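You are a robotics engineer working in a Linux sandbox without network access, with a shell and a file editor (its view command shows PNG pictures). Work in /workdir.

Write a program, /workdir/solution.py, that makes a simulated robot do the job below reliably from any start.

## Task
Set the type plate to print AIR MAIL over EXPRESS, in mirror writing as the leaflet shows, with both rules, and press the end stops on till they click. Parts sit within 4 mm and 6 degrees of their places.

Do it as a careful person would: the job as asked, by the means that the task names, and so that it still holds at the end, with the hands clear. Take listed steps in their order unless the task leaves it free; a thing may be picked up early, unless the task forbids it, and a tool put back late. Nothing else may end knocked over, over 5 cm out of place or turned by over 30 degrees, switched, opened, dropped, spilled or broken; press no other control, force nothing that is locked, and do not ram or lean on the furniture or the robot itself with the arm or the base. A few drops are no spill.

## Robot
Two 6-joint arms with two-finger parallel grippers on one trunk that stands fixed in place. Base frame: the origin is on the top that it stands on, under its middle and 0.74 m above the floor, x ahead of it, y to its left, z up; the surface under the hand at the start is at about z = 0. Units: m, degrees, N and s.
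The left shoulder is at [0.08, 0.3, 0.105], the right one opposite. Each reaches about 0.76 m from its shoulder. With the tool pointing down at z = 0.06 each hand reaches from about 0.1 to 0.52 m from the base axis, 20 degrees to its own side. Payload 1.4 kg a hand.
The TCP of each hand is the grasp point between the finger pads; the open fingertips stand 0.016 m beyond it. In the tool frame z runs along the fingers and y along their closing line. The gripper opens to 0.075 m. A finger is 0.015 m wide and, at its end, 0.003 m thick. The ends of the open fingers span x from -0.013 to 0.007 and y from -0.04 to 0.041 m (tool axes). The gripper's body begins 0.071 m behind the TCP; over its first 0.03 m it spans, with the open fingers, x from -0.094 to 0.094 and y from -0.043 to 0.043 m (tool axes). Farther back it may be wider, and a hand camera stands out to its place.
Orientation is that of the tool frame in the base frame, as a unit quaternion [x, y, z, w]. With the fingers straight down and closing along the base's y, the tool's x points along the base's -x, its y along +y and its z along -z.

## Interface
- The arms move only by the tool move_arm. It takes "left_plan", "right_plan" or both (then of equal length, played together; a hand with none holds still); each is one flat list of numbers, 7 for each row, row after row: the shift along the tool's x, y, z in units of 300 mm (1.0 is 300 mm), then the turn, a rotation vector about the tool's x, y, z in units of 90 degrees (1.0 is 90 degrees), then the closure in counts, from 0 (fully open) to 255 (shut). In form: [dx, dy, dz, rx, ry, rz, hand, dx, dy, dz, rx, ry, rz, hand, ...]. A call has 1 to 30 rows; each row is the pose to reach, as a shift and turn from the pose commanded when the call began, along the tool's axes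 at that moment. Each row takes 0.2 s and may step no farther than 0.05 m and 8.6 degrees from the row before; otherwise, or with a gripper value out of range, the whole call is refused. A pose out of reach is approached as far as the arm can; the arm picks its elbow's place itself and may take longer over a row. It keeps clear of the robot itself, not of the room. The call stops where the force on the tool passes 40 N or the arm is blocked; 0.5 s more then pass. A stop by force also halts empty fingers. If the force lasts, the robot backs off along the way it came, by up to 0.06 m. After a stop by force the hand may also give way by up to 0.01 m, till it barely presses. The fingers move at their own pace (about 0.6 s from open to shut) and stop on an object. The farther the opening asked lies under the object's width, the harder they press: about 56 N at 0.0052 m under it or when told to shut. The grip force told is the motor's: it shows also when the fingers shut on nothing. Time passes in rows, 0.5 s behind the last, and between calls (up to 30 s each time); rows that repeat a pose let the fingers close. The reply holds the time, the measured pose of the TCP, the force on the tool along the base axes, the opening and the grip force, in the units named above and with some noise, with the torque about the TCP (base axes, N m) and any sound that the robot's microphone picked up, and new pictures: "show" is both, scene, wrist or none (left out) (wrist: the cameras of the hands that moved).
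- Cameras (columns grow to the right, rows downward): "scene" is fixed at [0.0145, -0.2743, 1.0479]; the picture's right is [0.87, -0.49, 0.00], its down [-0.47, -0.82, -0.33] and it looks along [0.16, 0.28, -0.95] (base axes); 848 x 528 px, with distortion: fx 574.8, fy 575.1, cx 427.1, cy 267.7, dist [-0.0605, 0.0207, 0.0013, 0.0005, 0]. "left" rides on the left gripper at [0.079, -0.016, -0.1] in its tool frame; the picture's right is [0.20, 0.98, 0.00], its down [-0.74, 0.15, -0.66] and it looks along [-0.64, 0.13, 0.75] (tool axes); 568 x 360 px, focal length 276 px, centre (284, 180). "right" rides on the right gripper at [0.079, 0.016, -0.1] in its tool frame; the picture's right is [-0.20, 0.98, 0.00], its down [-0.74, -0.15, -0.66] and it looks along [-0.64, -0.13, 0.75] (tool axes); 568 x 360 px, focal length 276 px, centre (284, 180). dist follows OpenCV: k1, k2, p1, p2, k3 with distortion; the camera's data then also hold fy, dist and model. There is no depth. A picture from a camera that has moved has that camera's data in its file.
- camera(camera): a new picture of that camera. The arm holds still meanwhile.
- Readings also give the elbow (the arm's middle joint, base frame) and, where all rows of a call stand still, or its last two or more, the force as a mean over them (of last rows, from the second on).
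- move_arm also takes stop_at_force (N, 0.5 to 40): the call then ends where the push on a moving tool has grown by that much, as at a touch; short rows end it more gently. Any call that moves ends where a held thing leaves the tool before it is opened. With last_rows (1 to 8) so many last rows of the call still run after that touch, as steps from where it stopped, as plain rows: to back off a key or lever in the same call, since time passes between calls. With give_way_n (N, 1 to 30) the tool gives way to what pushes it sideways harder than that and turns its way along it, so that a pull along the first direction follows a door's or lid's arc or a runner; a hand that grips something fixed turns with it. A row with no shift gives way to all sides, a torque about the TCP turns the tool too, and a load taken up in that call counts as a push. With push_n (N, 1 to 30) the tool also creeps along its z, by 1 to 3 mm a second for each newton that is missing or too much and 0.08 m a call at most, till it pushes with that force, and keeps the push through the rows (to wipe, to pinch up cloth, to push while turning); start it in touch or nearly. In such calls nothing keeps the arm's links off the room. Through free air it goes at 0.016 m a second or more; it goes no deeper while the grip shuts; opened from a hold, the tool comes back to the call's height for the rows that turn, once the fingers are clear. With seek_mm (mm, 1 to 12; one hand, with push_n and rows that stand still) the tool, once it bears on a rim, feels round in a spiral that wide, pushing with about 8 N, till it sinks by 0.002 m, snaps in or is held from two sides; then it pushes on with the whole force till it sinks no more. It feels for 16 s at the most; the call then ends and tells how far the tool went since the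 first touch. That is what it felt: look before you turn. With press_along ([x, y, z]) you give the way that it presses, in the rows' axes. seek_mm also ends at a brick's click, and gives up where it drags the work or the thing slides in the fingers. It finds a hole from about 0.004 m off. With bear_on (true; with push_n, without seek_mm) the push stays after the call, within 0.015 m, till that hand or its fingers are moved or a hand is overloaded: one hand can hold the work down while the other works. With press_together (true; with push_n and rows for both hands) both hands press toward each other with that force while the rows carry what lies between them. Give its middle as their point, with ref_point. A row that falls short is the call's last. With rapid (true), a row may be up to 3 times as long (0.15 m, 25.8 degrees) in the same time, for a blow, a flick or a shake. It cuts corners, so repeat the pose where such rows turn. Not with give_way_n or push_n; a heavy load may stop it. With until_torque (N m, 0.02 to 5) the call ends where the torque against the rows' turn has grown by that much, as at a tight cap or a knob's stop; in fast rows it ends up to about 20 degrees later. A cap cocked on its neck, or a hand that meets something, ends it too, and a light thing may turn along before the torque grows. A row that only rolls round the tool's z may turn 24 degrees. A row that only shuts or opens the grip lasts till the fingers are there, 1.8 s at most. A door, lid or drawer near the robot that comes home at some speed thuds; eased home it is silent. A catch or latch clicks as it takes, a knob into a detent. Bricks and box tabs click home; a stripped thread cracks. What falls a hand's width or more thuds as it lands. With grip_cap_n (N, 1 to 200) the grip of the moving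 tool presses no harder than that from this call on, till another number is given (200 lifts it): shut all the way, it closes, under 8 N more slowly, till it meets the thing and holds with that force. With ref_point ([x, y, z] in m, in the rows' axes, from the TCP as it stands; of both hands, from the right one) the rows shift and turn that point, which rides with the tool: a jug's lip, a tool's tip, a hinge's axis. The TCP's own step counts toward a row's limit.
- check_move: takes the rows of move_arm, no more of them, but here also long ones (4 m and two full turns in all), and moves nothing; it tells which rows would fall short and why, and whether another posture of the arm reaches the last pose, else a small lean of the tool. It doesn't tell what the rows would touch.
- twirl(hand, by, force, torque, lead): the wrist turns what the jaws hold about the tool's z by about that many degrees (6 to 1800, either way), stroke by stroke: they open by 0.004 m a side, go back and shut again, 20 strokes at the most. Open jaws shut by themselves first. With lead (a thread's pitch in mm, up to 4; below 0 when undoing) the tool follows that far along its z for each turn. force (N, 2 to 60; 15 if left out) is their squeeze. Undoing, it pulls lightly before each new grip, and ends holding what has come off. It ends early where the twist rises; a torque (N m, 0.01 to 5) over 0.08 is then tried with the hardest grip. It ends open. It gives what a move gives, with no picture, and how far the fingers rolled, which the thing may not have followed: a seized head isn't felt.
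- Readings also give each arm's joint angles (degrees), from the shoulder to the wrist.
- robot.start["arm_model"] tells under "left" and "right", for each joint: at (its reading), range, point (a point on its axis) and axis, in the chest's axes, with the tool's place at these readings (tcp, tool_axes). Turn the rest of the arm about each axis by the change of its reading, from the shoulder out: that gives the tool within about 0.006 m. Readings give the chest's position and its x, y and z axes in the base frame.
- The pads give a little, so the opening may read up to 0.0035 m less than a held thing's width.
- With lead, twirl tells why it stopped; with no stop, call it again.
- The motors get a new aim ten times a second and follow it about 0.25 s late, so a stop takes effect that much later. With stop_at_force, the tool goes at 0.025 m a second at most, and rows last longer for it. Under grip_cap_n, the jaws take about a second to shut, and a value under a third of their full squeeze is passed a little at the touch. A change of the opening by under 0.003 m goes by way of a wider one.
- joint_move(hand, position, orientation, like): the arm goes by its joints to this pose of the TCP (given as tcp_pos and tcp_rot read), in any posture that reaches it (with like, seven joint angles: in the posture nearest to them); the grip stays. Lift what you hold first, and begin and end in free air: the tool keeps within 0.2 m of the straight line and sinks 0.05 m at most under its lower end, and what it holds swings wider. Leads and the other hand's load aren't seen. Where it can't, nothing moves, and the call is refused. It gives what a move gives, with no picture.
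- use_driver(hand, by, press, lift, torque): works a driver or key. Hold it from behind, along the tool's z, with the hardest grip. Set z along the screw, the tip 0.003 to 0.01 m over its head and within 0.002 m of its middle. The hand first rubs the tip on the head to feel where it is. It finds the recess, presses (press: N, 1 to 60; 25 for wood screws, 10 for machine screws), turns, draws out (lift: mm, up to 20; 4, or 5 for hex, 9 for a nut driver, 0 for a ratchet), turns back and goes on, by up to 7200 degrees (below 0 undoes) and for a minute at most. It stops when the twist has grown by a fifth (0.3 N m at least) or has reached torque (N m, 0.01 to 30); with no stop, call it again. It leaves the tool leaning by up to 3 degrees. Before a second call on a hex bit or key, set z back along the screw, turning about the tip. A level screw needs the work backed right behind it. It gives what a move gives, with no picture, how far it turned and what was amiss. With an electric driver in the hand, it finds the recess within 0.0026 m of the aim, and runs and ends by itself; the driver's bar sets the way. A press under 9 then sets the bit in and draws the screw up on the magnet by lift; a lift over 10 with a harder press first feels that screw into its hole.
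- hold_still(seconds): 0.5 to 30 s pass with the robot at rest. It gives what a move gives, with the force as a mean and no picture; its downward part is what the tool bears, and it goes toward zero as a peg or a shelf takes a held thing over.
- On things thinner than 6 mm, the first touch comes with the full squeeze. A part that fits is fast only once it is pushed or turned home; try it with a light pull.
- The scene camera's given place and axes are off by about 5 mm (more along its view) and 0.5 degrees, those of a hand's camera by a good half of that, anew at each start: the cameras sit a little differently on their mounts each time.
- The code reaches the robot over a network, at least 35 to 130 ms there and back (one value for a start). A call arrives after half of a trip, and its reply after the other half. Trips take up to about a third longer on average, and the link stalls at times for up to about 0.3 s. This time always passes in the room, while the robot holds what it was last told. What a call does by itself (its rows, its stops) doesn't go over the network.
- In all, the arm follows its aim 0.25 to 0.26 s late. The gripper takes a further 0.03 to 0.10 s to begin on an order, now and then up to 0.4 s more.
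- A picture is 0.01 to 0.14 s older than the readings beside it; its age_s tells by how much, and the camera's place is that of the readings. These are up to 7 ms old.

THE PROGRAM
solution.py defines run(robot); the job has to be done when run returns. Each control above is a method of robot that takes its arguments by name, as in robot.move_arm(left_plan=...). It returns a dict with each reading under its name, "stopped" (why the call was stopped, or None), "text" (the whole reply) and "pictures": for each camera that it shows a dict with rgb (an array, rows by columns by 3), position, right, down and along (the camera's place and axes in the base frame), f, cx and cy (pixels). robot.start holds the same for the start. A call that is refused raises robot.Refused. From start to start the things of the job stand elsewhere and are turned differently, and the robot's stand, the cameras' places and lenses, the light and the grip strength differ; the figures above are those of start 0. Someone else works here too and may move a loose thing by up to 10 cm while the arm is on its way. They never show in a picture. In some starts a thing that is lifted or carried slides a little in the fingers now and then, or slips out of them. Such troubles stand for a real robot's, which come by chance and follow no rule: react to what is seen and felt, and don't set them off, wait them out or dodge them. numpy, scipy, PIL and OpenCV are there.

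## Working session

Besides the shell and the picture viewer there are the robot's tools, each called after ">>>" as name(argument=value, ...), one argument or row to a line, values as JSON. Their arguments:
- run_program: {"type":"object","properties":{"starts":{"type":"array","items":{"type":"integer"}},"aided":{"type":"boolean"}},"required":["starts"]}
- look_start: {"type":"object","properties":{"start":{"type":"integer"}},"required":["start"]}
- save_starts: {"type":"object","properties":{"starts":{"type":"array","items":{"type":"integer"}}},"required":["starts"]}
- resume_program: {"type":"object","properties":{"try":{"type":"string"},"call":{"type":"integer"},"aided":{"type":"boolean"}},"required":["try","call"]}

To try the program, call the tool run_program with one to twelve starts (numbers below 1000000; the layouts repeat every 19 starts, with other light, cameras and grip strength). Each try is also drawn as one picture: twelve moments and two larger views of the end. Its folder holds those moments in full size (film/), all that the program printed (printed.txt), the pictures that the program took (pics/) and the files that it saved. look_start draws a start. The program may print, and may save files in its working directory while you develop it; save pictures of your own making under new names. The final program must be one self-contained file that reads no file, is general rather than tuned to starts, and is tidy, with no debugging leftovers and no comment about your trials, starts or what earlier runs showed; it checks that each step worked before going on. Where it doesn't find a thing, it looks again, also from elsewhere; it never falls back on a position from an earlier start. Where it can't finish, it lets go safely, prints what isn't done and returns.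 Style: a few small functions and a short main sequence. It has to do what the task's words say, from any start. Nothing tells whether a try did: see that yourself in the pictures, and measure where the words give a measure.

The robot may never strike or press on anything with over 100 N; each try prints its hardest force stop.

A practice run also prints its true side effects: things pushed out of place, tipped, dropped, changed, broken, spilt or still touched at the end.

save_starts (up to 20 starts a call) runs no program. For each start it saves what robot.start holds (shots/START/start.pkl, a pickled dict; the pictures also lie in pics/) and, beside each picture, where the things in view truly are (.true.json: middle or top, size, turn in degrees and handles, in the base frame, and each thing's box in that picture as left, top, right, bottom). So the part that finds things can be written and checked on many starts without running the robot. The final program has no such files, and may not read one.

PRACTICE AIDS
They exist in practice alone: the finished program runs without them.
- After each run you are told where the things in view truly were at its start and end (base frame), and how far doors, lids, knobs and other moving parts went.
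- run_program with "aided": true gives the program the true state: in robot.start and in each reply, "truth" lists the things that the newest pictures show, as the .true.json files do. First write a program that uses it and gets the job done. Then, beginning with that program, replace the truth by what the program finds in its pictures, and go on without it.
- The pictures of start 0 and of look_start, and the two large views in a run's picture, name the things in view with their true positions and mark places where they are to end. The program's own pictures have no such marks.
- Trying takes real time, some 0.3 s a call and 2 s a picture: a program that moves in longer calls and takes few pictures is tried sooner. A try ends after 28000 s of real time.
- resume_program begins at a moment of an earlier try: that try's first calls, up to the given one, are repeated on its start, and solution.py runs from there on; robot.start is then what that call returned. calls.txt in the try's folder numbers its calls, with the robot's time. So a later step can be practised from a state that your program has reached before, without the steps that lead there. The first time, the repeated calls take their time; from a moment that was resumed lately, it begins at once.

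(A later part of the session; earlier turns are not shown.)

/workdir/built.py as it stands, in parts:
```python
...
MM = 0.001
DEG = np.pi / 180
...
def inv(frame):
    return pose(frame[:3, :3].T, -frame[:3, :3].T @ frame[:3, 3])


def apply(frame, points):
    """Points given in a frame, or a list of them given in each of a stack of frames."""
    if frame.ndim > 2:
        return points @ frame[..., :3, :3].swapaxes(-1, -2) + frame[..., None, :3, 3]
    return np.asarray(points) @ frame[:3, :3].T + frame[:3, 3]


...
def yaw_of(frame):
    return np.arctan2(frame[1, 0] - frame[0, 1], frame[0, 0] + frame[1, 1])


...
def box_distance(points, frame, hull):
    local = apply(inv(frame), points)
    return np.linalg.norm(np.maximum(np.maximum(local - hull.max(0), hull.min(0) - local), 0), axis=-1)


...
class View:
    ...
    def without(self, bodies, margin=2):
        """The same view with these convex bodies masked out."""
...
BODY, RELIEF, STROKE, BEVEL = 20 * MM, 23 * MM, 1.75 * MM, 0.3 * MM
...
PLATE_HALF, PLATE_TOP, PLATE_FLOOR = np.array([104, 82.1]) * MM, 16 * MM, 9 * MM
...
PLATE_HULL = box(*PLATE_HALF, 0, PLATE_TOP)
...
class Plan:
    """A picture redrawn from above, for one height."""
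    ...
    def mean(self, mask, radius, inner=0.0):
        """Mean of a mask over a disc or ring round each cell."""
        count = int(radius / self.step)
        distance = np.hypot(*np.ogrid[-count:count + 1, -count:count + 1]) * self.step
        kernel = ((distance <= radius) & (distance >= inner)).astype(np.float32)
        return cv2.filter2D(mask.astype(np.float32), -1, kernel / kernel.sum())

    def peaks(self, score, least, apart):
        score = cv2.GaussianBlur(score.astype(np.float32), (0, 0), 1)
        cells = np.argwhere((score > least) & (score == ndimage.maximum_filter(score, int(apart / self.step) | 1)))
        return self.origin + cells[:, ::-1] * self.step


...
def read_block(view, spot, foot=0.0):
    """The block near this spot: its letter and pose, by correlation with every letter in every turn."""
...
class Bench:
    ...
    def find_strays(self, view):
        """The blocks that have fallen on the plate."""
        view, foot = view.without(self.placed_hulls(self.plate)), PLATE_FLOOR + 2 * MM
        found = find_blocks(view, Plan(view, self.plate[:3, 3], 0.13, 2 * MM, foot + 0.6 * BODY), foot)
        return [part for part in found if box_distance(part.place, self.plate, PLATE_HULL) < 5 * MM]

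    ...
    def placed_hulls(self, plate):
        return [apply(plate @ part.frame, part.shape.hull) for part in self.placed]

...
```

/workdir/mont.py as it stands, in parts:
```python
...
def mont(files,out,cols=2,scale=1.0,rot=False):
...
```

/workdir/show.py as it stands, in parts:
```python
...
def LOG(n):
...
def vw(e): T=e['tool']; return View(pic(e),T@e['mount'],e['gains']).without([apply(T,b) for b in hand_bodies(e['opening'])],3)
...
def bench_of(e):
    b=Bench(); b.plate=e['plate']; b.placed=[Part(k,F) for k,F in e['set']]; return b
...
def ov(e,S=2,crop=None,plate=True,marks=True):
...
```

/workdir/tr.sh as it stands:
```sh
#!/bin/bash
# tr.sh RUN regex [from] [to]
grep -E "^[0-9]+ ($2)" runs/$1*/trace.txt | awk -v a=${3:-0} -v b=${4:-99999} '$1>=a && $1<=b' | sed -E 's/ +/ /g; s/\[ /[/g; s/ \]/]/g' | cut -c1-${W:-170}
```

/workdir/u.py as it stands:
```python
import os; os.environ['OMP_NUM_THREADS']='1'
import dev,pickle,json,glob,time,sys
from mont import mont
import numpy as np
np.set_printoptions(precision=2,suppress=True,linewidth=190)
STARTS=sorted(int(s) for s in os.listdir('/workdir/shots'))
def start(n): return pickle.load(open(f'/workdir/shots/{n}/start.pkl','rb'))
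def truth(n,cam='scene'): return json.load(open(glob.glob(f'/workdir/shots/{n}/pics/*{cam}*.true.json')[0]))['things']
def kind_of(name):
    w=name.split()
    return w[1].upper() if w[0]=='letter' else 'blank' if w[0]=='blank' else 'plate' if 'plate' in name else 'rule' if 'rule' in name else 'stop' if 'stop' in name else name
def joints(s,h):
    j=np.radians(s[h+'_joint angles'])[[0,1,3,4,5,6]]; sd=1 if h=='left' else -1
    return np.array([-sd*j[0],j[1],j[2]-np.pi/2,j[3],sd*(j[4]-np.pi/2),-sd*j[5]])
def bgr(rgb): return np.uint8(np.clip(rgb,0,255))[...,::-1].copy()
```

```bash
cd /workdir && cat src/d_shapes.py src/e_find.py
```

```text
# ---------------------------------------------------------------- shapes of the parts, the plate and the hand

BODY, RELIEF, STROKE, BEVEL = 20 * MM, 23 * MM, 1.75 * MM, 0.3 * MM
BOWL = [(6.5, -10), (6.5, 10), (-3.3, 10), (-6.5, 7), (-6.5, 2), (-3.3, -0.8), (6.5, -0.8)]
GLYPHS = {
    "A": [[(-6.5, -10), (0, 10), (6.5, -10)], [(-4, -3.8), (4, -3.8)]],
    "E": [[(-6.5, 10), (6.5, 10), (6.5, -10), (-6.5, -10)], [(6.5, 0), (-3.5, 0)]],
    "I": [[(0, 10), (0, -10)], [(-3.3, 10), (3.3, 10)], [(-3.3, -10), (3.3, -10)]],
    "L": [[(6.5, 10), (6.5, -10), (-6.5, -10)]],
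    "M": [[(-6.5, -10), (-6.5, 10), (0, -3), (6.5, 10), (6.5, -10)]],
    "N": [[(6.5, -10), (6.5, 10), (-6.5, -10), (-6.5, 10)]],
    "P": [BOWL],
    "R": [BOWL, [(0, -0.8), (-6.5, -10)]],
    "S": [[(-6.5, 7), (-3.3, 10), (3.3, 10), (6.5, 7), (6.5, 3), (-6.5, -3), (-6.5, -7), (-3.3, -10), (3.3, -10),
           (6.5, -7)]],
    "T": [[(-6.5, 10), (6.5, 10)], [(0, 10), (0, -10)]],
    "X": [[(-6.5, -10), (6.5, 10)], [(6.5, -10), (-6.5, 10)]],
}
QUADRANTS = np.array([[1.0, -1, 0], [1, 1, 0], [-1, 1, 0], [-1, -1, 0]])
FACES = np.array([[1.0, 0, 0], [0, 1, 0], [-1, 0, 0], [0, -1, 0]])


def box(half_x, half_y, low, high):
    return np.vstack([QUADRANTS * [half_x, half_y, 0] + UP * z for z in (low, high)])


def foot_outline(half):
    foot = box(*half, 0, 0)[:4]
    return np.linspace(foot, np.roll(foot, 1, 0), 5).reshape(-1, 3)


class Type:
    """A wooden block or rule with raised red strokes; its frame lies in the middle of its foot."""

    def __init__(self, half, lines, turns, height=BODY):
        self.half, self.height, self.turns = np.array(half) * MM, height, turns
        self.strokes = [np.array(pair) * MM for line in lines for pair in zip(line, line[1:])]
        self.corners, self.outline = box(*self.half, 0, height), foot_outline(self.half)
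        self.hull = box(*self.half, 0, RELIEF if lines else height)
        self.ink_edges = self.stroke_edges()

    def ink_distance(self, points):
        distance = np.full(points.shape[:-1], 1.0)
        for a, b in self.strokes:
            along, local = unit(b - a), points[..., :2] - (a + b) / 2
            beyond = np.abs(local @ along) - np.linalg.norm(b - a) / 2 + 0.3 * MM
            distance = np.minimum(distance, np.maximum(beyond, np.abs(local @ [-along[1], along[0]])) - STROKE)
        return distance

    def stroke_edges(self):
        rows = [np.zeros((0, 12))]
        for a, b in self.strokes:
            a, b = np.append(a, RELIEF - BEVEL), np.append(b, RELIEF - BEVEL)
            for outward in np.cross(UP, unit(b - a)) * [[1], [-1]]:
                side = outward * (STROKE - 0.2 * MM)
                rows.append(edge(a + side, b + side, outward, RED, self.half[0] / 10 + 3 * MM))
        rows = np.vstack(rows)
        return rows[self.ink_distance(rows[:, :3] + 1.6 * MM * rows[:, 6:9]) > 1.2 * MM]

    def behind_ink(self, points, eye):
        """Whether the raised strokes stand between these points on the shoulder and the eye."""
        sight = eye - points
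        steps = sight * (RELIEF - BODY) / np.maximum(sight[:, 2:], 0.01)
        return self.ink_distance(points + np.linspace(0, 1, 5)[:, None, None] * steps).min(0) < 0.7 * MM

    def edges(self, eye):
        """Edges that can be seen from this point."""
        foot, sides, shoulder = self.corners[:4] - QUADRANTS * [0.2 * MM, 0, 0], [], []
        facing = ((eye - foot) * FACES).sum(1) > 0
        for i, j in zip(range(4), (1, 2, 3, 0)):
            inset, step = unit(foot[j] - foot[i]) * 1.5 * MM, max(np.linalg.norm(foot[j] - foot[i]) / 24, 3.5 * MM)
            a, b, top = foot[i] + inset, foot[j] - inset, UP * (self.height - BEVEL)
            if facing[i]:
                sides.append(edge(a, b, FACES[i] - UP, WARM, step))
                sides.append(edge(a + top - UP * 2 * BEVEL, b + top - UP * 2 * BEVEL, FACES[i] - UP, BRIGHT, 2 * step))
            else:
                shoulder.append(edge(a + top, b + top, FACES[i], WARM, step))
            if facing[i] != facing[j]:
                sides.append(edge(foot[j] + UP * 1.5 * MM, foot[j] + top - UP * 1.7 * MM, FACES[i] + FACES[j], WARM, 2.5 * MM))
        shoulder, ink = np.vstack(shoulder), self.ink_edges.copy()
        toward = ((eye - ink[:, :3]) * ink[:, 6:9]).sum(1) > 0
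        beyond = ink[:, :3] - (eye - ink[:, :3]) * (RELIEF - BODY) / max(eye[2] - RELIEF, 0.01) * ~toward[:, None]
        covered = self.behind_ink(beyond + 1.6 * MM * ink[:, 6:9], eye)
        ink[toward, 2] -= 0.9 * MM
        return np.vstack(sides + [shoulder[~self.behind_ink(shoulder[:, :3], eye)], ink[~covered]])


class EndStop:
    """A black cylinder with a hole underneath."""

    def __init__(self, radius, height):
        self.half, self.height, self.turns = np.array([radius, radius]), height, 12
        angles = np.arange(24) * np.pi / 12
        self.ring = np.column_stack([np.cos(angles), np.sin(angles), 0 * angles])
        self.outline = self.ring * radius
        self.hull = self.corners = np.vstack([self.ring * radius, self.ring * radius + UP * height])

    def edges(self, eye):
        radius, rows = self.half[0], []
        for outward in self.ring:
            rim, span = outward * radius, np.cross(UP, outward) * radius / 8
            facing = unit((eye - rim)[:2]) @ outward[:2]
            if facing > 0.15:
                rows.append(edge(rim - span, rim + span, outward - UP, -BRIGHT))
            elif facing < -0.15:
                rows.append(edge(rim - span + UP * self.height, rim + span + UP * self.height, outward, -BRIGHT))
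        grazing = np.arccos(radius / max(np.linalg.norm(eye[:2]), 1.01 * radius))
        for sign in (1, -1):
            outward = turn(UP * sign * grazing) @ unit(eye * [1, 1, 0])
            rim = outward * radius
            rows.append(edge(rim + UP * 2 * MM, rim + UP * (self.height - 2 * MM), outward, -BRIGHT))
        return np.vstack(rows)


SHAPES = {letter: Type((10, 14), lines, 2 if letter in "INSX" else 1) for letter, lines in GLYPHS.items()}
SHAPES["blank"] = Type((10, 14), [], 2)
# A toppled block has its letter on the side toward -x.
TOPPLED = {"on side": Type((10, 14), [], 1), "on end": Type((10, 10), [], 1, 28 * MM)}
SHAPES.update(TOPPLED)
SHAPES["rule"] = Type((80, 5), [[(-76.5, 0), (76.5, 0)]], 2)
SHAPES["stop"] = EndStop(10.5 * MM, 20 * MM)

# The plate's frame lies on the table under its middle: x along the lines, y toward the upper line.
PLATE_HALF, PLATE_TOP, PLATE_FLOOR = np.array([104, 82.1]) * MM, 16 * MM, 9 * MM
CHANNELS = np.array([[-94.4, 92.3, 26, 14.1], [-84.2, 82.2, -26, 14.1],
                     [-80.15, 80.15, 68, 5.1], [-80.15, 80.15, -68, 5.1]]) * MM
PINS, PIN_HEIGHT = np.array([[-82.2, 26], [-72.0, -26]]) * MM, 12 * MM
PITCH = 20.0 * MM
PLATE_HULL = box(*PLATE_HALF, 0, PLATE_TOP)


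def plate_outline(eye):
    """The plate's outline against the table as seen from this point."""
    rows = []
    for a, b, outward in zip(PLATE_HULL, np.roll(PLATE_HULL[:4], -1, 0), FACES):
        lift = UP * (5 * MM if (eye - a) @ outward > 0 else PLATE_TOP)
        rows.append(edge(a + lift, b + lift, outward, NOT_GREEN, 7 * MM)[1:-1])
    return np.vstack(rows)


def plate_edges(eye):
    """The edges of the plate's top and of its channels as seen from this point."""
    rows = []
    for i, outward in enumerate(FACES):
        a, b = PLATE_HULL[4 + i], PLATE_HULL[4 + (i + 1) % 4]
        drop, contrast = (UP * 0.5 * MM, BRIGHT) if (eye - a) @ outward > 0.06 * eye[2] else (0, NOT_GREEN)
        rows.append(edge(a - drop, b - drop, outward, contrast, (6 + 3 * (i % 2)) * MM)[1:-1])
    return np.vstack(rows + [channel_edges(eye, *channel) for channel in CHANNELS])


def channel_edges(eye, left, right, middle, half):
    """The upper and lower edges of the dark walls that face the eye, and the rims of those that face away."""
    corners, rows = QUADRANTS * [(right - left) / 2, half, 0] + [(left + right) / 2, middle, 0], []
    for i, outward in enumerate(FACES):
        a, b = corners[i], corners[(i + 1) % 4]
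        inset, step = unit(b - a) * 1.5 * MM, 10 * MM if i % 2 else min(half / 3, 4 * MM)
        upper, lower, rim = (edge(a + inset + offset, b - inset + offset, way, contrast, step) for offset, way, contrast in (
            (UP * (PLATE_TOP - 0.85 * MM) + outward * 0.25 * MM, UP, -BRIGHT),
            (UP * (PLATE_FLOOR + 0.6 * MM) - outward * 0.25 * MM, -UP, -BRIGHT),
            (UP * PLATE_TOP + outward * MM, -outward, BRIGHT)))
        sight = eye - upper[:, :3]
        slope, broad = (sight @ outward) / sight[:, 2], -(sight @ outward) > 1.3 * (sight ** 2).sum(1)
        rows += [upper[broad], lower[broad & ((i % 2 == 0) | (-slope * 6 * MM < 2 * half - 3 * MM))]]
        if i % 2 == 0:
            rows.append(rim[slope > 0.15])
    return np.vstack(rows)


# Finger outline in the tool frame: x, distance outward from the pad, z.
FINGER_TIP, FINGER_KNEE, FINGER_ROOT, BACK_TIP, BACK_ROOT = np.array(
    [[6.71, 2.59, 14.92], [6.96, 7.37, -12.27], [7.53, 23.76, -52.78], [-5.66, -0.33, 14.01], [-45.5, 1.48, -30.99]]) * MM
FINGER_HULLS = [np.array(points) * MM for points in (
    [[7, 2.6, 16], [7, -0.4, 16], [-5.5, -0.4, 16], [-5.5, 2.6, 16], [7, 7.4, -12], [7, 1, -12], [-29, 1, -12]],
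    [[7, 7.4, -12], [7, 1, -12], [-29, 1, -12], [8, 25, -53], [8, 25, -75], [8, 2, -75], [-70, 2, -60], [-70, 25, -60]])]
PALM = box(0.045, 0.05, -0.1, -0.066) - [0.04, 0, 0]
CAMERA_HULL = box(0.055, 0.03, -0.135, -0.085) + [0.055, 0, 0]
ARM_FOOT = box(0.07, 0.08, 0, 0.1) - [0.025, 0, 0]
FULL_OPENING = 75 * MM


def on_finger(points, sign, opening):
    return points * [1, sign, 1] + [0, sign * opening / 2, 0]


def hand_bodies(opening):
    return [on_finger(hull, sign, opening) for hull in FINGER_HULLS for sign in (1, -1)] + [PALM]


def open_finger_edges(_eye):
    rows = []
    for sign in (1, -1):
        tip, knee, root, back_tip, back_root = on_finger(
            np.array([FINGER_TIP, FINGER_KNEE, FINGER_ROOT, BACK_TIP, BACK_ROOT]), sign, FULL_OPENING)
        rows += [edge(tip, knee, (0, sign, 0), -BRIGHT)[1:], edge(knee, root, (0, sign, 0), -BRIGHT)[1:-2],
                 edge(back_tip, back_root, (-0.3, -sign, 0.2), -BRIGHT)[1:-4]]
    return np.vstack(rows)


def camera_mount(side):
    """Nominal pose of a hand's camera in the tool frame."""
    axes = [[0.2030 * side, -0.7387, -0.6427], [0.9792, 0.1536 * side, 0.1328 * side], [0, -0.6563, 0.7545]]
    return pose(Rotation.from_matrix(axes).as_matrix(), (0.0786, -0.0164 * side, -0.1001))


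def arm_bodies(side, joints):
    """Rough convex hulls round the links of an arm."""
    frames = link_frames(side, joints)
    spine = [arm_root(side) - 0.08 * UP, frames[1][:3, 3], frames[2][:3, 3], apply(frames[2], (0.05, 0, 0.055)),
             frames[3][:3, 3], frames[4][:3, 3], apply(frames[5], (0.07, 0, 0))]
    knob = np.vstack([box(0.028, 0.028, -0.028, 0.028), 0.048 * np.eye(3), -0.048 * np.eye(3)])
    hand = hand_bodies(FULL_OPENING) + [CAMERA_HULL]
    return [np.vstack([knob + a, knob + b]) for a, b in zip(spine, spine[1:])] + [apply(frames[6], h) for h in hand]
# ---------------------------------------------------------------- finding things in a picture

BLOCK_KINDS = [*GLYPHS, "blank", *TOPPLED]
YAWS = np.arange(72) * 5 * DEG
PATCH = np.stack(np.meshgrid(*[np.arange(-24, 25) * MM] * 2), -1)
WINDOW = np.linalg.norm(PATCH, axis=-1) < 23 * MM
INK_SHARE = 1.25
HALF_TURN = flat_pose(0, 0, np.pi)
ON_TABLE = np.array([0.01, 0.01, 1e-5, 1e-4, 1e-4, 0.1])


@dataclass(eq=False)
class Part:
    """A loose part; a block's evidence tells how well each letter in each yaw has matched it."""
    kind: str
    frame: np.ndarray
    score: float = 1.0
    evidence: np.ndarray = None
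    seen_close: bool = False
    regrips: int = 0
    since: int = field(default_factory=itertools.count().__next__)

    @property
    def place(self):
        return self.frame[:3, 3]

    @property
    def shape(self):
        return SHAPES[self.kind]

    @property
    def astray(self):
        """Whether it has fallen on the plate."""
        return self.place[2] > 0

    def alike(self):
        """All the frames in which it looks the same."""
        return np.array([self.frame @ flat_pose(0, 0, 2 * np.pi * k / self.shape.turns) for k in range(self.shape.turns)])

    def matches(self, other):
        same_sort = self.kind == other.kind or (self.kind in BLOCK_KINDS and other.kind in BLOCK_KINDS)
        return same_sort and np.linalg.norm(self.place - other.place) < 24 * MM

    def merge(self, other):
        """Take in a new sighting, unless it is from afar and the part has been seen from near by."""
        if self.seen_close and not other.seen_close:
            return
        self.seen_close, yaw = other.seen_close, yaw_of(other.frame)
        if self.kind in BLOCK_KINDS:
            at_odds = other.evidence.flat[self.evidence.argmax()] < other.evidence.max() * (1 - 0.1 / other.score)
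            self.evidence = other.evidence + (0 if at_odds and other.score > 0.92 else self.evidence)
            kind, turn_index = np.unravel_index(self.evidence.argmax(), self.evidence.shape)
            self.kind, yaw = BLOCK_KINDS[kind], YAWS[turn_index]
        change = 0 if self.kind == "stop" else wrap(yaw - yaw_of(self.frame), 2 * np.pi / self.shape.turns)
        self.frame = flat_pose(*other.place[:2], yaw_of(self.frame) + change, other.place[2])

    def put_at(self, frame):
        if self.kind in BLOCK_KINDS:
            self.evidence = np.roll(self.evidence, round((yaw_of(frame) - yaw_of(self.frame)) / YAWS[1]), 1)
        self.frame = frame


class Plan:
    """A picture redrawn from above, for one height."""

    def __init__(self, view, centre, half, step, height):
        self.step, self.origin = step, np.asarray(centre[:2]) - half
        axis = np.arange(0, 2 * half + step / 2, step)
        grid = np.stack(np.meshgrid(axis + self.origin[0], axis + self.origin[1], [height]), -1)[:, :, 0]
        pixels = view.project(grid)
        ahead = (grid - view.camera[:3, 3]) @ view.camera[:3, 2] > 0.02
        self.rgb, self.clear = sample(view.rgb, pixels), (sample(view.clear, pixels) > 0.99) & ahead
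        self.bright = self.rgb @ BRIGHT
        self.green = self.clear & is_green(self.rgb) & (self.bright > 35)
        self.warm = self.clear & (self.rgb @ WARM > 0.17 * self.bright + 3)

    def mean(self, mask, radius, inner=0.0):
        """Mean of a mask over a disc or ring round each cell."""
        count = int(radius / self.step)
        distance = np.hypot(*np.ogrid[-count:count + 1, -count:count + 1]) * self.step
        kernel = ((distance <= radius) & (distance >= inner)).astype(np.float32)
        return cv2.filter2D(mask.astype(np.float32), -1, kernel / kernel.sum())

    def peaks(self, score, least, apart):
        score = cv2.GaussianBlur(score.astype(np.float32), (0, 0), 1)
        cells = np.argwhere((score > least) & (score == ndimage.maximum_filter(score, int(apart / self.step) | 1)))
        return self.origin + cells[:, ::-1] * self.step


@lru_cache(maxsize=None)
def letter_faces():
    """One tall image of every letter's face in every turn."""
    turned = [PATCH @ turn(UP * yaw)[:2, :2] for yaw in YAWS]
    return np.float32(np.vstack([np.clip(0.5 - SHAPES[kind].ink_distance(grid) / MM, 0, 1)
                                 for kind in BLOCK_KINDS for grid in turned]))


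def ink_templates(eye, blur):
    """The letters with their red walls, seen from a point given from the block's foot."""
    slant = np.clip(-eye[:2] / eye[2] * (RELIEF - BODY) / MM, -8, 8)
    walls = cv2.line(np.zeros((17, 17), np.uint8), (8, 8), np.int32(np.round(8 + slant)).tolist(), 1)
    inks = cv2.GaussianBlur(cv2.dilate(letter_faces(), walls), (0, 0), blur)
    return inks.reshape(len(BLOCK_KINDS), len(YAWS), -1)[:, :, WINDOW.ravel()]


def body_templates(kind, eye, blur):
    """A block's outline at the height of the ink, seen from a point given from its foot, for each yaw."""
    shape, images = SHAPES[kind], np.zeros((len(YAWS),) + WINDOW.shape, np.float32)
    layers = [(shape.corners, 1)]
    if kind in TOPPLED:
        layers.append((box(1.5 * MM, shape.half[1] - 2.5 * MM, 2.5 * MM, shape.height - 2.5 * MM) - [11.5 * MM, 0, 0], 1.8))
    for image, yaw in zip(images, YAWS):
        for corners, shade in layers[::1 if (eye @ turn(UP * yaw))[0] < -10 * MM else -1]:
            corners = corners @ turn(UP * yaw).T
            level = corners + (eye - corners) * (RELIEF - corners[:, 2:]) / (eye[2] - corners[:, 2:])
            cv2.fillConvexPoly(image, cv2.convexHull(np.int32((level[:, :2] * 0.97 / MM + 24) * 8)), shade, shift=3)
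    return ndimage.gaussian_filter(images, (0, blur, blur))[:, WINDOW]


def read_block(view, spot, foot=0.0):
    """The block near this spot: its letter and pose, by correlation with every letter in every turn."""
    centre = np.append(spot, foot)
    eye, blur = view.camera[:3, 3] - centre, float(np.clip(view.pixel_size(centre) / MM, 1, 2.5))
    bodies = {kind: body_templates(kind, eye, blur) for kind in ("blank", *TOPPLED)}
    templates = np.vstack(INK_SHARE * ink_templates(eye, blur) + [bodies.get(kind, bodies["blank"]) for kind in BLOCK_KINDS])
    plan = Plan(view, spot, 31 * MM, MM, foot + RELIEF)
    red = np.float32(plan.rgb @ RED / np.sqrt(plan.bright + 20))
    values, weights = (np.lib.stride_tricks.sliding_window_view(image, WINDOW.shape)[..., WINDOW].reshape(225, -1)
                       for image in (red, np.float32(plan.clear)))

    def correlate(shifts):
        weight = weights[shifts] / (weights[shifts].sum(1, keepdims=True) + 1)
        centred = values[shifts] - (weight * values[shifts]).sum(1, keepdims=True)
        spread = weight @ (templates ** 2).T - (weight @ templates.T) ** 2
        return (weight * centred) @ templates.T / np.sqrt((weight * centred ** 2).sum(1)[:, None] * spread.clip(1e-3) + 1e-6)

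    cells = np.argwhere(np.ones((15, 15)))
    coarse = np.flatnonzero((cells % 2 == 1).all(1))
    near = np.flatnonzero(np.abs(cells - cells[coarse[correlate(coarse).max(1).argmax()]]).max(1) <= 2)
    scores = correlate(near).reshape(len(near), len(BLOCK_KINDS), len(YAWS))
    cell, kind, yaw = np.unravel_index(scores.argmax(), scores.shape)
    frame = flat_pose(*(spot + (cells[near[cell], ::-1] - 7) * MM), YAWS[yaw], foot)
    visible = weights[near[cell]].mean()
    trust = (unit(eye)[2] * visible ** 2) ** 2 / blur
    return Part(BLOCK_KINDS[kind], frame, scores.max() - 0.3 * (1 - visible), trust * scores.max(0))


def find_blocks(view, plan, foot=0.0):
    """Blocks on the table or, if their foot is higher, on the plate, where they may lie aslant."""
    score = plan.mean(plan.warm, 13 * MM) - plan.mean(plan.warm, 32 * MM, 24 * MM)
    alone = foot > 0 or plan.mean(plan.green, 36 * MM, 26 * MM) > 0.3
    blocks = [read_block(view, spot, foot) for spot in plan.peaks(score * alone, 0.55, 30 * MM)]
    return [block for block in blocks if block.score > (0.6 if foot else 0.75)]


def find_stops(view, plan):
    shade = plan.mean(plan.bright * plan.green, 34 * MM, 22 * MM) / (plan.mean(plan.green, 34 * MM, 22 * MM) + 0.01)
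    dark = plan.clear & ~plan.green & ~plan.warm & (plan.bright < 0.95 * shade)
    score = plan.mean(dark, 11 * MM) - 2 * plan.mean(dark, 32 * MM, 22 * MM)
    alone = plan.mean(plan.green, 32 * MM, 22 * MM) > 0.6
    stops = [Part("stop", flat_pose(*spot, 0)) for spot in plan.peaks(score * alone, 0.55, 30 * MM)]
    for stop in stops:
        stop.score = fit_edges(view, SHAPES["stop"].edges, stop.frame, ON_TABLE + [0, 0, 0.01, 0, 0, 0], (4, 3, 2)).share
    return [stop for stop in stops if stop.score > 0.6]


def find_rules(view, centre, half):
    """Rules by their long red stroke; one end may be hidden."""
    plan = Plan(view, centre, half, 1.5 * MM, RELIEF)
    red = np.float32(plan.rgb @ RED / (plan.bright + 20))
    ridge = plan.warm & (red > 0.1) & (red - cv2.GaussianBlur(red, (0, 0), 3) > 0.06)
    lines = cv2.HoughLinesP(np.uint8(ridge), 1, 0.5 * DEG, 30, minLineLength=40, maxLineGap=3)
    rules, offsets = [], np.arange(-170, 171) * MM
    segments = [] if lines is None else plan.origin + lines.reshape(-1, 2, 2) * plan.step
    for a, b in sorted(segments, key=lambda ends: -np.linalg.norm(ends[1] - ends[0])):
        along = unit(b - a)
        across = np.outer([-25 * MM, -2 * MM, 0, 2 * MM, 25 * MM], [-along[1], along[0]])
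        strip = ((a + b) / 2 + np.outer(offsets, along))[:, None] + across
        ink, warm, green, clear = (sample(np.float32(mask), (strip - plan.origin) / plan.step) > 0.5
                                   for mask in (ridge, plan.warm, plan.green, plan.clear))
        labels = ndimage.label(warm[:, 1:4].any(1))[0]
        run = np.flatnonzero((labels == labels[170]) & ink[:, 1:4].any(1))
        if len(run) < 60 or (green | ~clear)[run][:, [0, 4]].mean(0).min() < 0.4 or green[run][:, [0, 4]].mean() < 0.3:
            continue
        shown = [clear[max(run[0] - 7, 0):run[0] + 1, 1:4].all(), clear[run[-1]:run[-1] + 8, 1:4].all()]
        guesses = np.array([offsets[run[0]] + 78 * MM, offsets[run[-1]] - 78 * MM])[shown]
        if len(guesses) and np.ptp(guesses) < 25 * MM:
            rule = Part("rule", flat_pose(*((a + b) / 2 + guesses.mean() * along), np.arctan2(along[1], along[0])))
            if all(box_distance(rule.place, other.frame, other.shape.hull) > 8 * MM for other in rules):
                rules.append(rule)
    return rules


def find_parts(view, centre, half):
    """The loose parts that stand on the table round this point."""
    plan = Plan(view, centre, half, 2 * MM, 0.6 * BODY)
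    rules = find_rules(view, centre, half)
    blocks = [block for block in find_blocks(view, plan)
              if all((np.abs(apply(inv(rule.frame), block.place)[:2]) > [0.09, 0.014]).any() for rule in rules)]
    return rules + blocks + find_stops(view, plan)


def nearest_half_turn(frame, like):
    return frame @ HALF_TURN if abs(wrap(yaw_of(frame) - yaw_of(like))) > np.pi / 2 else frame


def find_plate(view, centre, half, yaws=YAWS[:36]):
    """A rough pose of the plate, but for half a turn, and how well it stands out: 2 at the best."""
    plan = Plan(view, centre, half, 5 * MM, PLATE_TOP / 2)
    evidence = np.float32(plan.clear & ~plan.green & (plan.bright < 190)) - plan.green
    grid = np.stack(np.meshgrid(*[np.arange(-32, 33) * plan.step] * 2), -1)
    best = (-np.inf, None)
    for yaw in yaws:
        outside = (np.abs(grid @ turn(UP * yaw)[:2, :2]) - PLATE_HALF).max(-1)
        inner, rim = outside < 0, (outside > 4 * MM) & (outside < 24 * MM)
        score = cv2.filter2D(evidence, -1, np.float32(inner / inner.sum() - rim / rim.sum()), borderType=cv2.BORDER_CONSTANT)
        row, column = np.unravel_index(score.argmax(), score.shape)
        if score.max() > best[0]:
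            best = (score.max(), flat_pose(*(plan.origin + np.array([column, row]) * plan.step), yaw))
    return best[1], best[0]
```

```bash
cd /workdir && W=150 ./tr.sh 042_start0 "[a-z]" 755 800 | head -60; ls runs/042_start0/pics | tail -5; cat runs/042_start0/calls.txt | sed -n 756,775p
```

```text
755 part L t=1892.7 E(0.435,0.043,-1) 54 0.96 [-0.1 -0.2 -0.1 -0.4 -1. -0.6]
756 part L t=1894.2 E(0.434,0.043,-2) 51 0.91 [0. -1. -0.4 -0.6 -1.2 -0.2]
757 grasp L t=1894.2 [-0.8 0. -1.1 0. -0.1 0.]
758 grip L t=1895.6 -1.20
759 held L t=1897.2 [17, 18, 9, 0, 19, 0, 0] 0.77 [1.3 0.2 1.8 -0.1 -0. 0.]
760 setback dropped
761 survey plate (0.304,0.005,-90) N(0.364,-0.161,85) S(0.220,-0.225,125) S(0.387,-0.227,25) T(0.300,-0.219,-85) rule(0.439,-0.187,-81) rule(0.372,0.1
762 survey plate (0.304,0.005,-90) N(0.364,-0.161,85) S(0.220,-0.225,125) S(0.387,-0.227,25) T(0.300,-0.219,-85) rule(0.439,-0.187,-81) rule(0.372,0.1
763 plate L t=1921.4 162 0.94 0.90 [-0.4 0.2 -0.6 0.1 0.1 -0.]
764 plate L t=1923.5 199 0.93 0.91 [-0.7 1. 0.3 0. 0. 0.1]
765 plate L t=1926.4 136 0.93 0.90 [0.1 -0.2 0.2 0. -0.1 -0.2]
766 plate L t=1928.2 169 0.95 0.93 [1.1 -0. -0. 0.1 -0.2 -0.1]
767 survey plate (0.304,0.005,-90) N(0.364,-0.161,85) S(0.220,-0.225,125) S(0.387,-0.227,25) T(0.300,-0.219,-85) rule(0.439,-0.187,-81) rule(0.372,0.1
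768 survey plate (0.304,0.005,-90) N(0.363,-0.161,85) S(0.216,-0.225,125) S(0.388,-0.227,25) T(0.297,-0.221,-85) rule(0.444,-0.184,-85) rule(0.371,0.1
769 survey plate (0.304,0.005,-90) N(0.364,-0.161,85) S(0.216,-0.225,125) S(0.387,-0.227,25) T(0.296,-0.220,-85) rule(0.447,-0.183,-85) rule(0.369,0.1
770 survey plate (0.304,0.005,-90) N(0.363,-0.161,85) S(0.220,-0.226,125) S(0.388,-0.225,25) T(0.301,-0.220,-85) rule(0.448,-0.186,-85) rule(0.371,0.1
996_right.png
997_right.json
997_right.png
998_right.json
998_right.png
756 1467.3 s move_arm
757 1472.3 s move_arm
758 1474.2 s move_arm
759 1475.7 s move_arm
760 1477.1 s move_arm
761 1478.7 s move_arm
762 1482.4 s move_arm
763 1483.8 s move_arm
764 1484.8 s move_arm
765 1486.2 s move_arm
766 1486.3 s camera
767 1488.8 s move_arm
768 1491.4 s move_arm
769 1495.6 s move_arm
770 1495.7 s camera
771 1503.2 s move_arm
772 1504.9 s move_arm
773 1508.5 s check_move
774 1508.5 s check_move
775 1510.5 s move_arm
```

View /workdir/v/m.png

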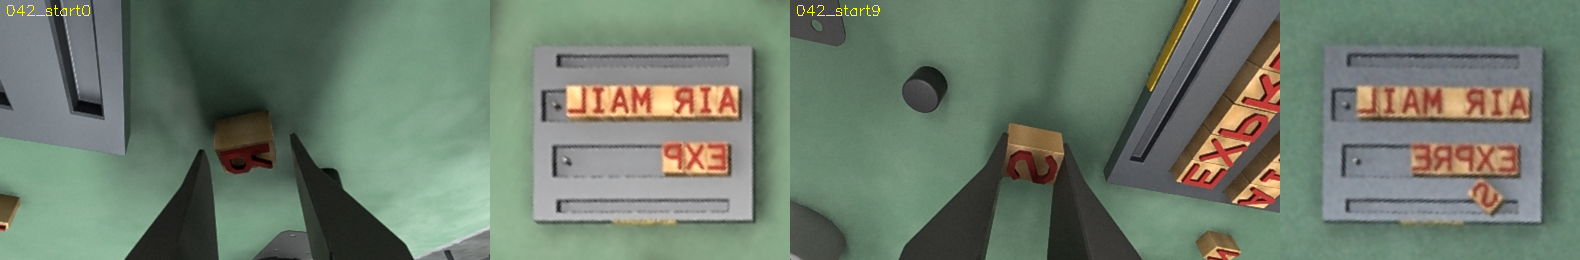

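```bash
cd /workdir && cat fin.py; cat > t61.py <<'E'
from show import *
L=LOG('042_start0')
es=[e for e in L if e.get('n') in (763,764,765,766)]
ims=[]
for e in es:
    b=bench_of(e); v=vw(e)
    v2=v.without(b.placed_hulls(b.plate)); foot=PLATE_FLOOR+2*MM
    plan=Plan(v2,b.plate[:3,3],.13,2*MM,foot+.6*BODY)
    score = plan.mean(plan.warm, 13 * MM) - plan.mean(plan.warm, 32 * MM, 24 * MM)
    print(score.max(),[ (read_block(v2,s,foot).kind,read_block(v2,s,foot).score,s) for s in plan.peaks(score,.4,.03)], b.find_strays(v))
    ims.append(ov(e,1.4,plate=False))
mont(ims,'v/m.png',2)
E
python3 t61.py
```

```text
from show import *
ims=[]
for pat in sys.argv[1:]:
  for d in sorted(glob.glob(f'runs/{pat}*')):
    P=sorted(p for p in glob.glob(d+'/pics/*.png')); W=[p for p in P if 'scene' not in p][-1]; S=[p for p in P if 'scene' in p][-1]
    a=cv2.imread(W)[:260,40:530]; m=json.load(open(S[:-4]+'.json')); m['rgb']=cv2.imread(S)[...,::-1]
    v=View(m,camera_pose(m)); F=[e['plate'] for e in LOG(d.split('/')[-1]) if e.get('plate') is not None][-1] if os.path.exists(d+'/log.pkl') else flat_pose(.33,-.02,-np.pi/2)
    g=np.stack(np.meshgrid(np.linspace(-.14,.14,300),np.linspace(.12,-.12,260),[.025]),-1)[:,:,0]
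    b=bgr(sample(np.float32(m['rgb']),v.project(apply(F,g)))*1.2)
    im=np.hstack([bgr(a[...,::-1]*1.25),b]); cv2.putText(im,d.split('/')[-1],(5,15),0,.5,(0,255,255)); ims.append(im)
mont(ims,'v/m.png',2)
0.9861111 [('on end', np.float32(0.6574565), array([ 0.35, -0.13])), ('I', np.float32(0.7166657), array([ 0.42, -0.1 ])), ('on end', np.float32(0.45120192), array([0.24, 0.01]))] []
0.9704785 [('T', np.float32(0.7986193), array([ 0.43, -0.1 ])), ('L', np.float32(0.44237503), array([0.24, 0.02]))] []
1.0 [('on end', np.float32(0.73722124), array([ 0.35, -0.13])), ('blank', np.float32(0.72209597), array([0.23, 0.01]))] [Part(kind='blank', frame=array([[ 0.94, -0.34,  0.  ,  0.23],
       [ 0.34,  0.94,  0.  ,  0.01],
       [ 0.  ,  0.  ,  1.  ,  0.01],
       [ 0.  ,  0.  ,  0.  ,  1.  ]]), score=np.float32(0.72209597), evidence=array([[0.14, 0.15, 0.15, ..., 0.13, 0.14, 0.14],
       [0.14, 0.15, 0.15, ..., 0.13, 0.13, 0.14],
       [0.15, 0.16, 0.16, ..., 0.14, 0.15, 0.15],
       ...,
       [0.16, 0.16, 0.17, ..., 0.15, 0.16, 0.16],
       [0.16, 0.16, 0.16, ..., 0.15, 0.15, 0.15],
       [0.15, 0.14, 0.14, ..., 0.15, 0.15, 0.14]], shape=(14, 72)), seen_close=False, regrips=0, since=53)]
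0.9861111 [('on end', np.float32(0.5571073), array([0.24, 0.01]))] []
```

View /workdir/v/m.png

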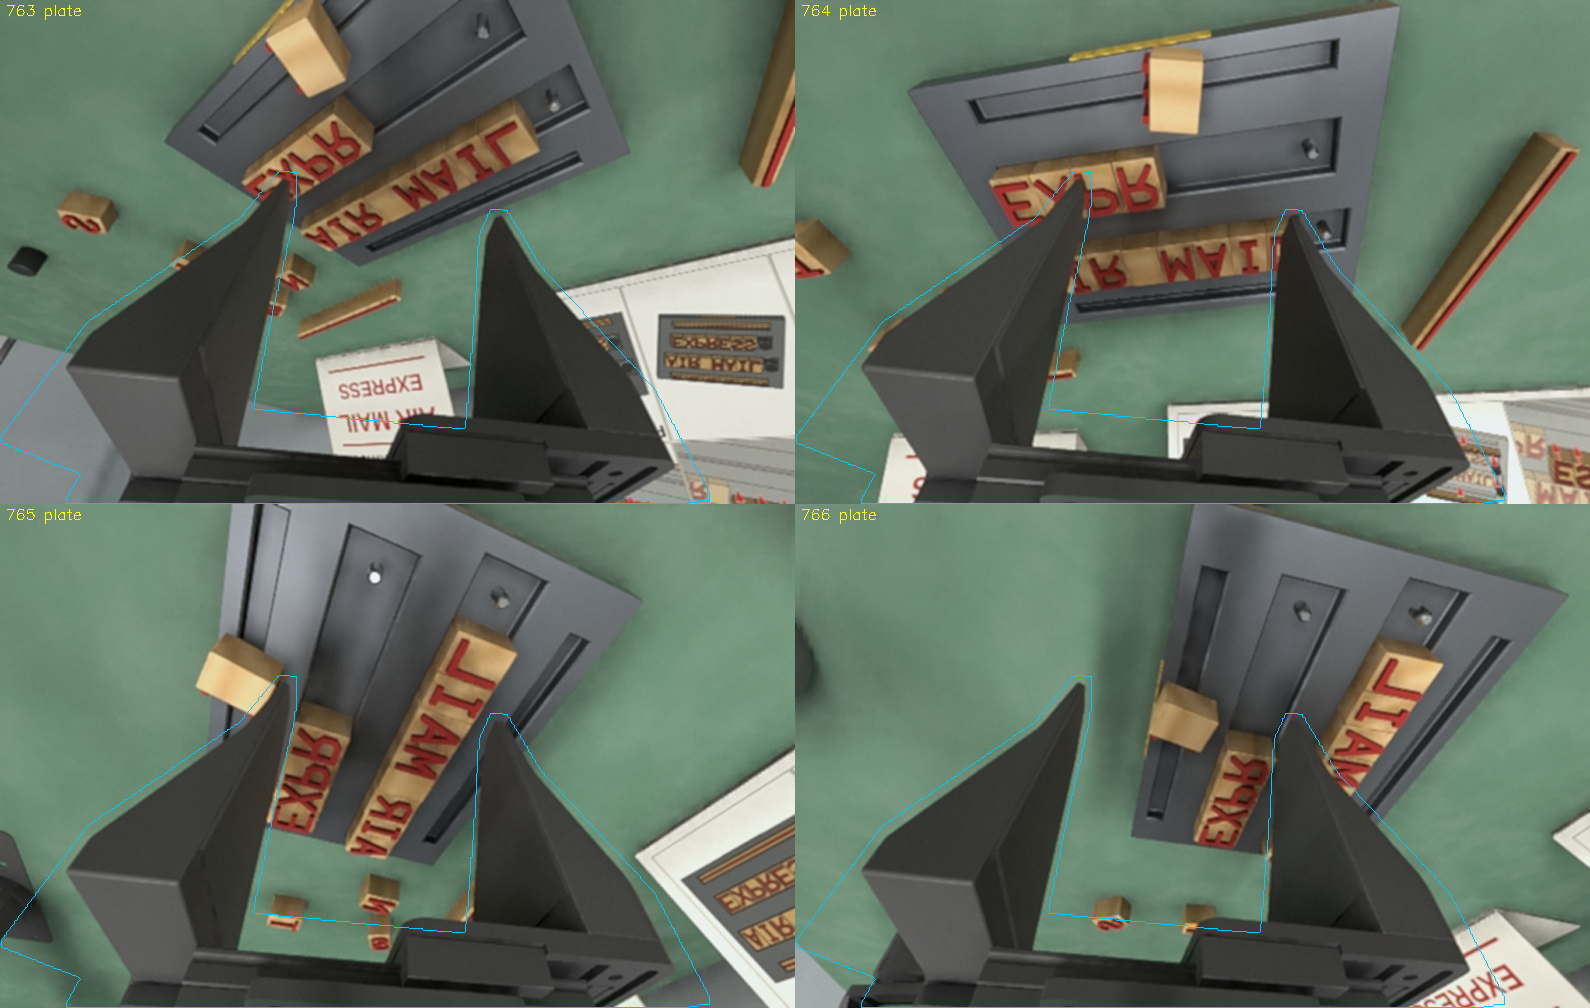

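```bash
cd /workdir && sed -i "s/P=sorted(p for p in glob.glob(d+'\/pics\/\*.png'))/P=sorted(glob.glob(d+'\/pics\/*.png'),key=lambda p:int(p.split('\/')[-1].split('_')[0]))/" fin.py && cat > t61.py <<'E'
from show import *
for r in ('042_start0','042_start9'):
  L=LOG(r); on=0
  for e in L:
    if e['tag']=='setback' : on=1
    if e['tag']=='move': on=0
    if not(on and e['tag']=='plate'): continue
    b=bench_of(e); v=vw(e)
    v2=v.without(b.placed_hulls(b.plate)); out=[]
    for foot in (.009,.012,.016):
        plan=Plan(v2,b.plate[:3,3],.13,2*MM,foot+.6*BODY)
        score = plan.mean(plan.warm, 13 * MM) - plan.mean(plan.warm, 32 * MM, 24 * MM)
        for s in plan.peaks(score,.55,.03):
            if box_distance(np.r_[s,foot],b.plate,PLATE_HULL)<.005:
                p=read_block(v2,s,foot); q=apply(inv(b.plate),p.place)*1000
                out.append(f"{p.kind:8s}{p.score:.2f}({q[0]:4.0f},{q[1]:4.0f},{yaw_of(p.frame)/DEG:4.0f})")
    print(e['n'],*out)
E
python3 t61.py
```

```text
25 A       0.83( -39, -25, -50) A       0.83( -40, -27, -50) A       0.82( -42, -29, -50)
26 A       0.85( -39, -25, -50) A       0.85( -41, -27, -45) A       0.84( -43, -29, -50)
72 I       0.78(  -7,  30,  80) T       0.76(  -8,  30,  80) I       0.75( -11,  24,  75)
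73 I       0.77(  -9,  31,  80) I       0.76( -11,  29,  80) I       0.74( -13,  26,  80)
122 on side 0.76( -45, -11, -70) on side 0.75( -46, -13, -70) on side 0.76( -47, -14, -50)
123 on side 0.81( -45, -12, -70) on side 0.81( -47, -13, -70) on side 0.80( -48, -16, -70)
172 blank   0.85( -50,  71, 120) blank   0.85( -51,  68, 120) blank   0.84( -52,  63, 120)
173 blank   0.78( -51,  69, 175) blank   0.78( -53,  66, 170) blank   0.77( -54,  63, 170)
241
242 L       0.78( -95, -34,  55) L       0.77( -93, -35,  55) L       0.77( -92, -38,  55)
243 L       0.66( -94, -33,  55) L       0.66( -94, -34,  55) L       0.66( -94, -37,  55)
314 A       0.81(  30, -25, -90) A       0.80(  28, -26, -90) A       0.80(  24, -28, -90)
315 A       0.83(  31, -25, -90) A       0.83(  29, -26, -90) A       0.81(  27, -28, -90)
361
362 I       0.81( -74, -61, 110) I       0.81( -74, -62, 115) I       0.81( -72, -64, 110)
363 I       0.80( -71, -60, 110) I       0.80( -72, -61, 110) I       0.80( -72, -63, 110)
415 on side 0.63( -36, -33,  55) on side 0.61( -32, -44, 110) on side 0.63( -33, -45, 105)
416 blank   0.73( -26, -39, 105) blank   0.75( -28, -41, 105) blank   0.78( -31, -43, 105)
495 E       0.92( -87,  56,-135) E       0.93( -87,  53,-135) E       0.93( -87,  49,-135)
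496 E       0.89( -85,  53,-130) E       0.89( -87,  51,-130) E       0.90( -88,  48,-130)
548
549
550
613 L       0.65( -88, -13, -20) L       0.65( -89, -15, -25) L       0.64( -89, -17, -20)
614 L       0.70( -88, -14, -25) L       0.69( -89, -15, -25) L       0.68( -90, -17, -25)
680 on side 0.87( -39, -22,  -5) on side 0.89( -40, -24,  -5) on side 0.89( -42, -26,  -5)
681 on side 0.82( -38, -21,  -5) on side 0.84( -40, -23, -10) on side 0.84( -42, -25, -10)
763 on end  0.45(  -1, -71,-175) on end  0.46(  -3, -72,-175) on end  0.46(  -5, -73,-175)
764 L       0.45(  -8, -66,-100) L       0.45(  -9, -67,-105) L       0.45(  -9, -68,-100)
765 on end  0.71(  -7, -71, 125) on end  0.72( -10, -70, 125) blank   0.72(  -7, -69,  20)
766 on end  0.56(  -2, -72, 180) on end  0.56(  -7, -70, 170) on end  0.57( -13, -70, 165)
25 A       0.78( -53, -24, -90) A       0.78( -53, -25, -85) A       0.77( -52, -27, -85)
26 A       0.80( -53, -24, -85) A       0.79( -53, -25, -80) A       0.78( -52, -27, -85)
72 L       0.68( -49,  35, 130) L       0.67( -49,  32, 130) L       0.68( -47,  29, 125)
73 L       0.71( -47,  34, 115) L       0.71( -47,  31, 110) L       0.70( -46,  28, 115)
116 R       0.88( -17,  25, -95) R       0.88( -17,  23, -95) R       0.89( -17,  19, -95)
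117 R       0.88( -18,  26, -95) R       0.88( -18,  23, -95) R       0.88( -18,  20, -95)
168 blank   0.92( -45, -16, 125) blank   0.93( -44, -18, 125) blank   0.93( -43, -20, 125)
169 blank   0.94( -43, -17, 125) blank   0.94( -43, -18, 125) blank   0.93( -43, -20, 120)
212 blank   0.86( -61,  72, 175) blank   0.85( -60,  69, 175) blank   0.85( -59,  64, 175)
213 on side 0.77( -57,  66, -90) on side 0.77( -57,  64, -90) on side 0.75( -56,  65, -30)
293 A       0.81(  30, -24, -90) A       0.80(  30, -25, -95) A       0.80(  29, -28, -95)
294 A       0.82(  31, -25, -90) A       0.80(  31, -26, -90) A       0.79(  30, -29, -90)
337 I       0.82( -76, -64, 110) I       0.82( -75, -65, 110) I       0.81( -74, -66, 110)
338 I       0.82( -75, -62, 110) I       0.82( -74, -64, 110) I       0.82( -73, -66, 110)
384 on side 0.62( -36, -34,  95) on side 0.64( -36, -35,  95) on side 0.64( -36, -37,  95)
385 on end  0.58( -35, -36,  85) on end  0.58( -35, -37,  85) on end  0.59( -35, -39,  85)
386 on end  0.63( -35, -36,  75) on end  0.62( -34, -38,  85) on end  0.62( -33, -39,  85)
387 on end  0.65( -37, -36,  85) on side 0.65( -37, -36,  95) on side 0.65( -36, -37,  95)
439 E       0.90(  89, -35, -70) E       0.90(  87, -37, -70) E       0.90(  85, -39, -70)
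440 E       0.87(  86, -34, -70) E       0.87(  85, -36, -70) E       0.87(  85, -38, -70)
495
496
497
555
556
557
620 on side 0.62(  -9, -68,  75) on side 0.62(  -9, -69,  75) on side 0.61(  -9, -69,  75)
621 on end  0.59(  -8, -68,  75) on end  0.59(  -8, -69,  75) on end  0.60(  -9, -72,  75)
622 on side 0.75( -12, -68,  80) on side 0.75( -11, -69,  80) on side 0.75( -10, -70,  80)
623 on side 0.70( -11, -66,  75) on side 0.70( -11, -68,  80) on side 0.70( -10, -69,  80)
675
676
677
726 S       0.75(  57, -58, 140) S       0.75(  56, -60, 140) S       0.75(  54, -62, 140)
727 S       0.68(  53, -58, 145) S       0.68(  53, -59, 140) S       0.68(  54, -61, 140)
771 S       0.83( -75, -38, 110) S       0.83( -74, -40, 115) S       0.83( -73, -42, 115)
772 S       0.82( -74, -38, 110) S       0.83( -73, -40, 110) S       0.84( -73, -42, 110)
```

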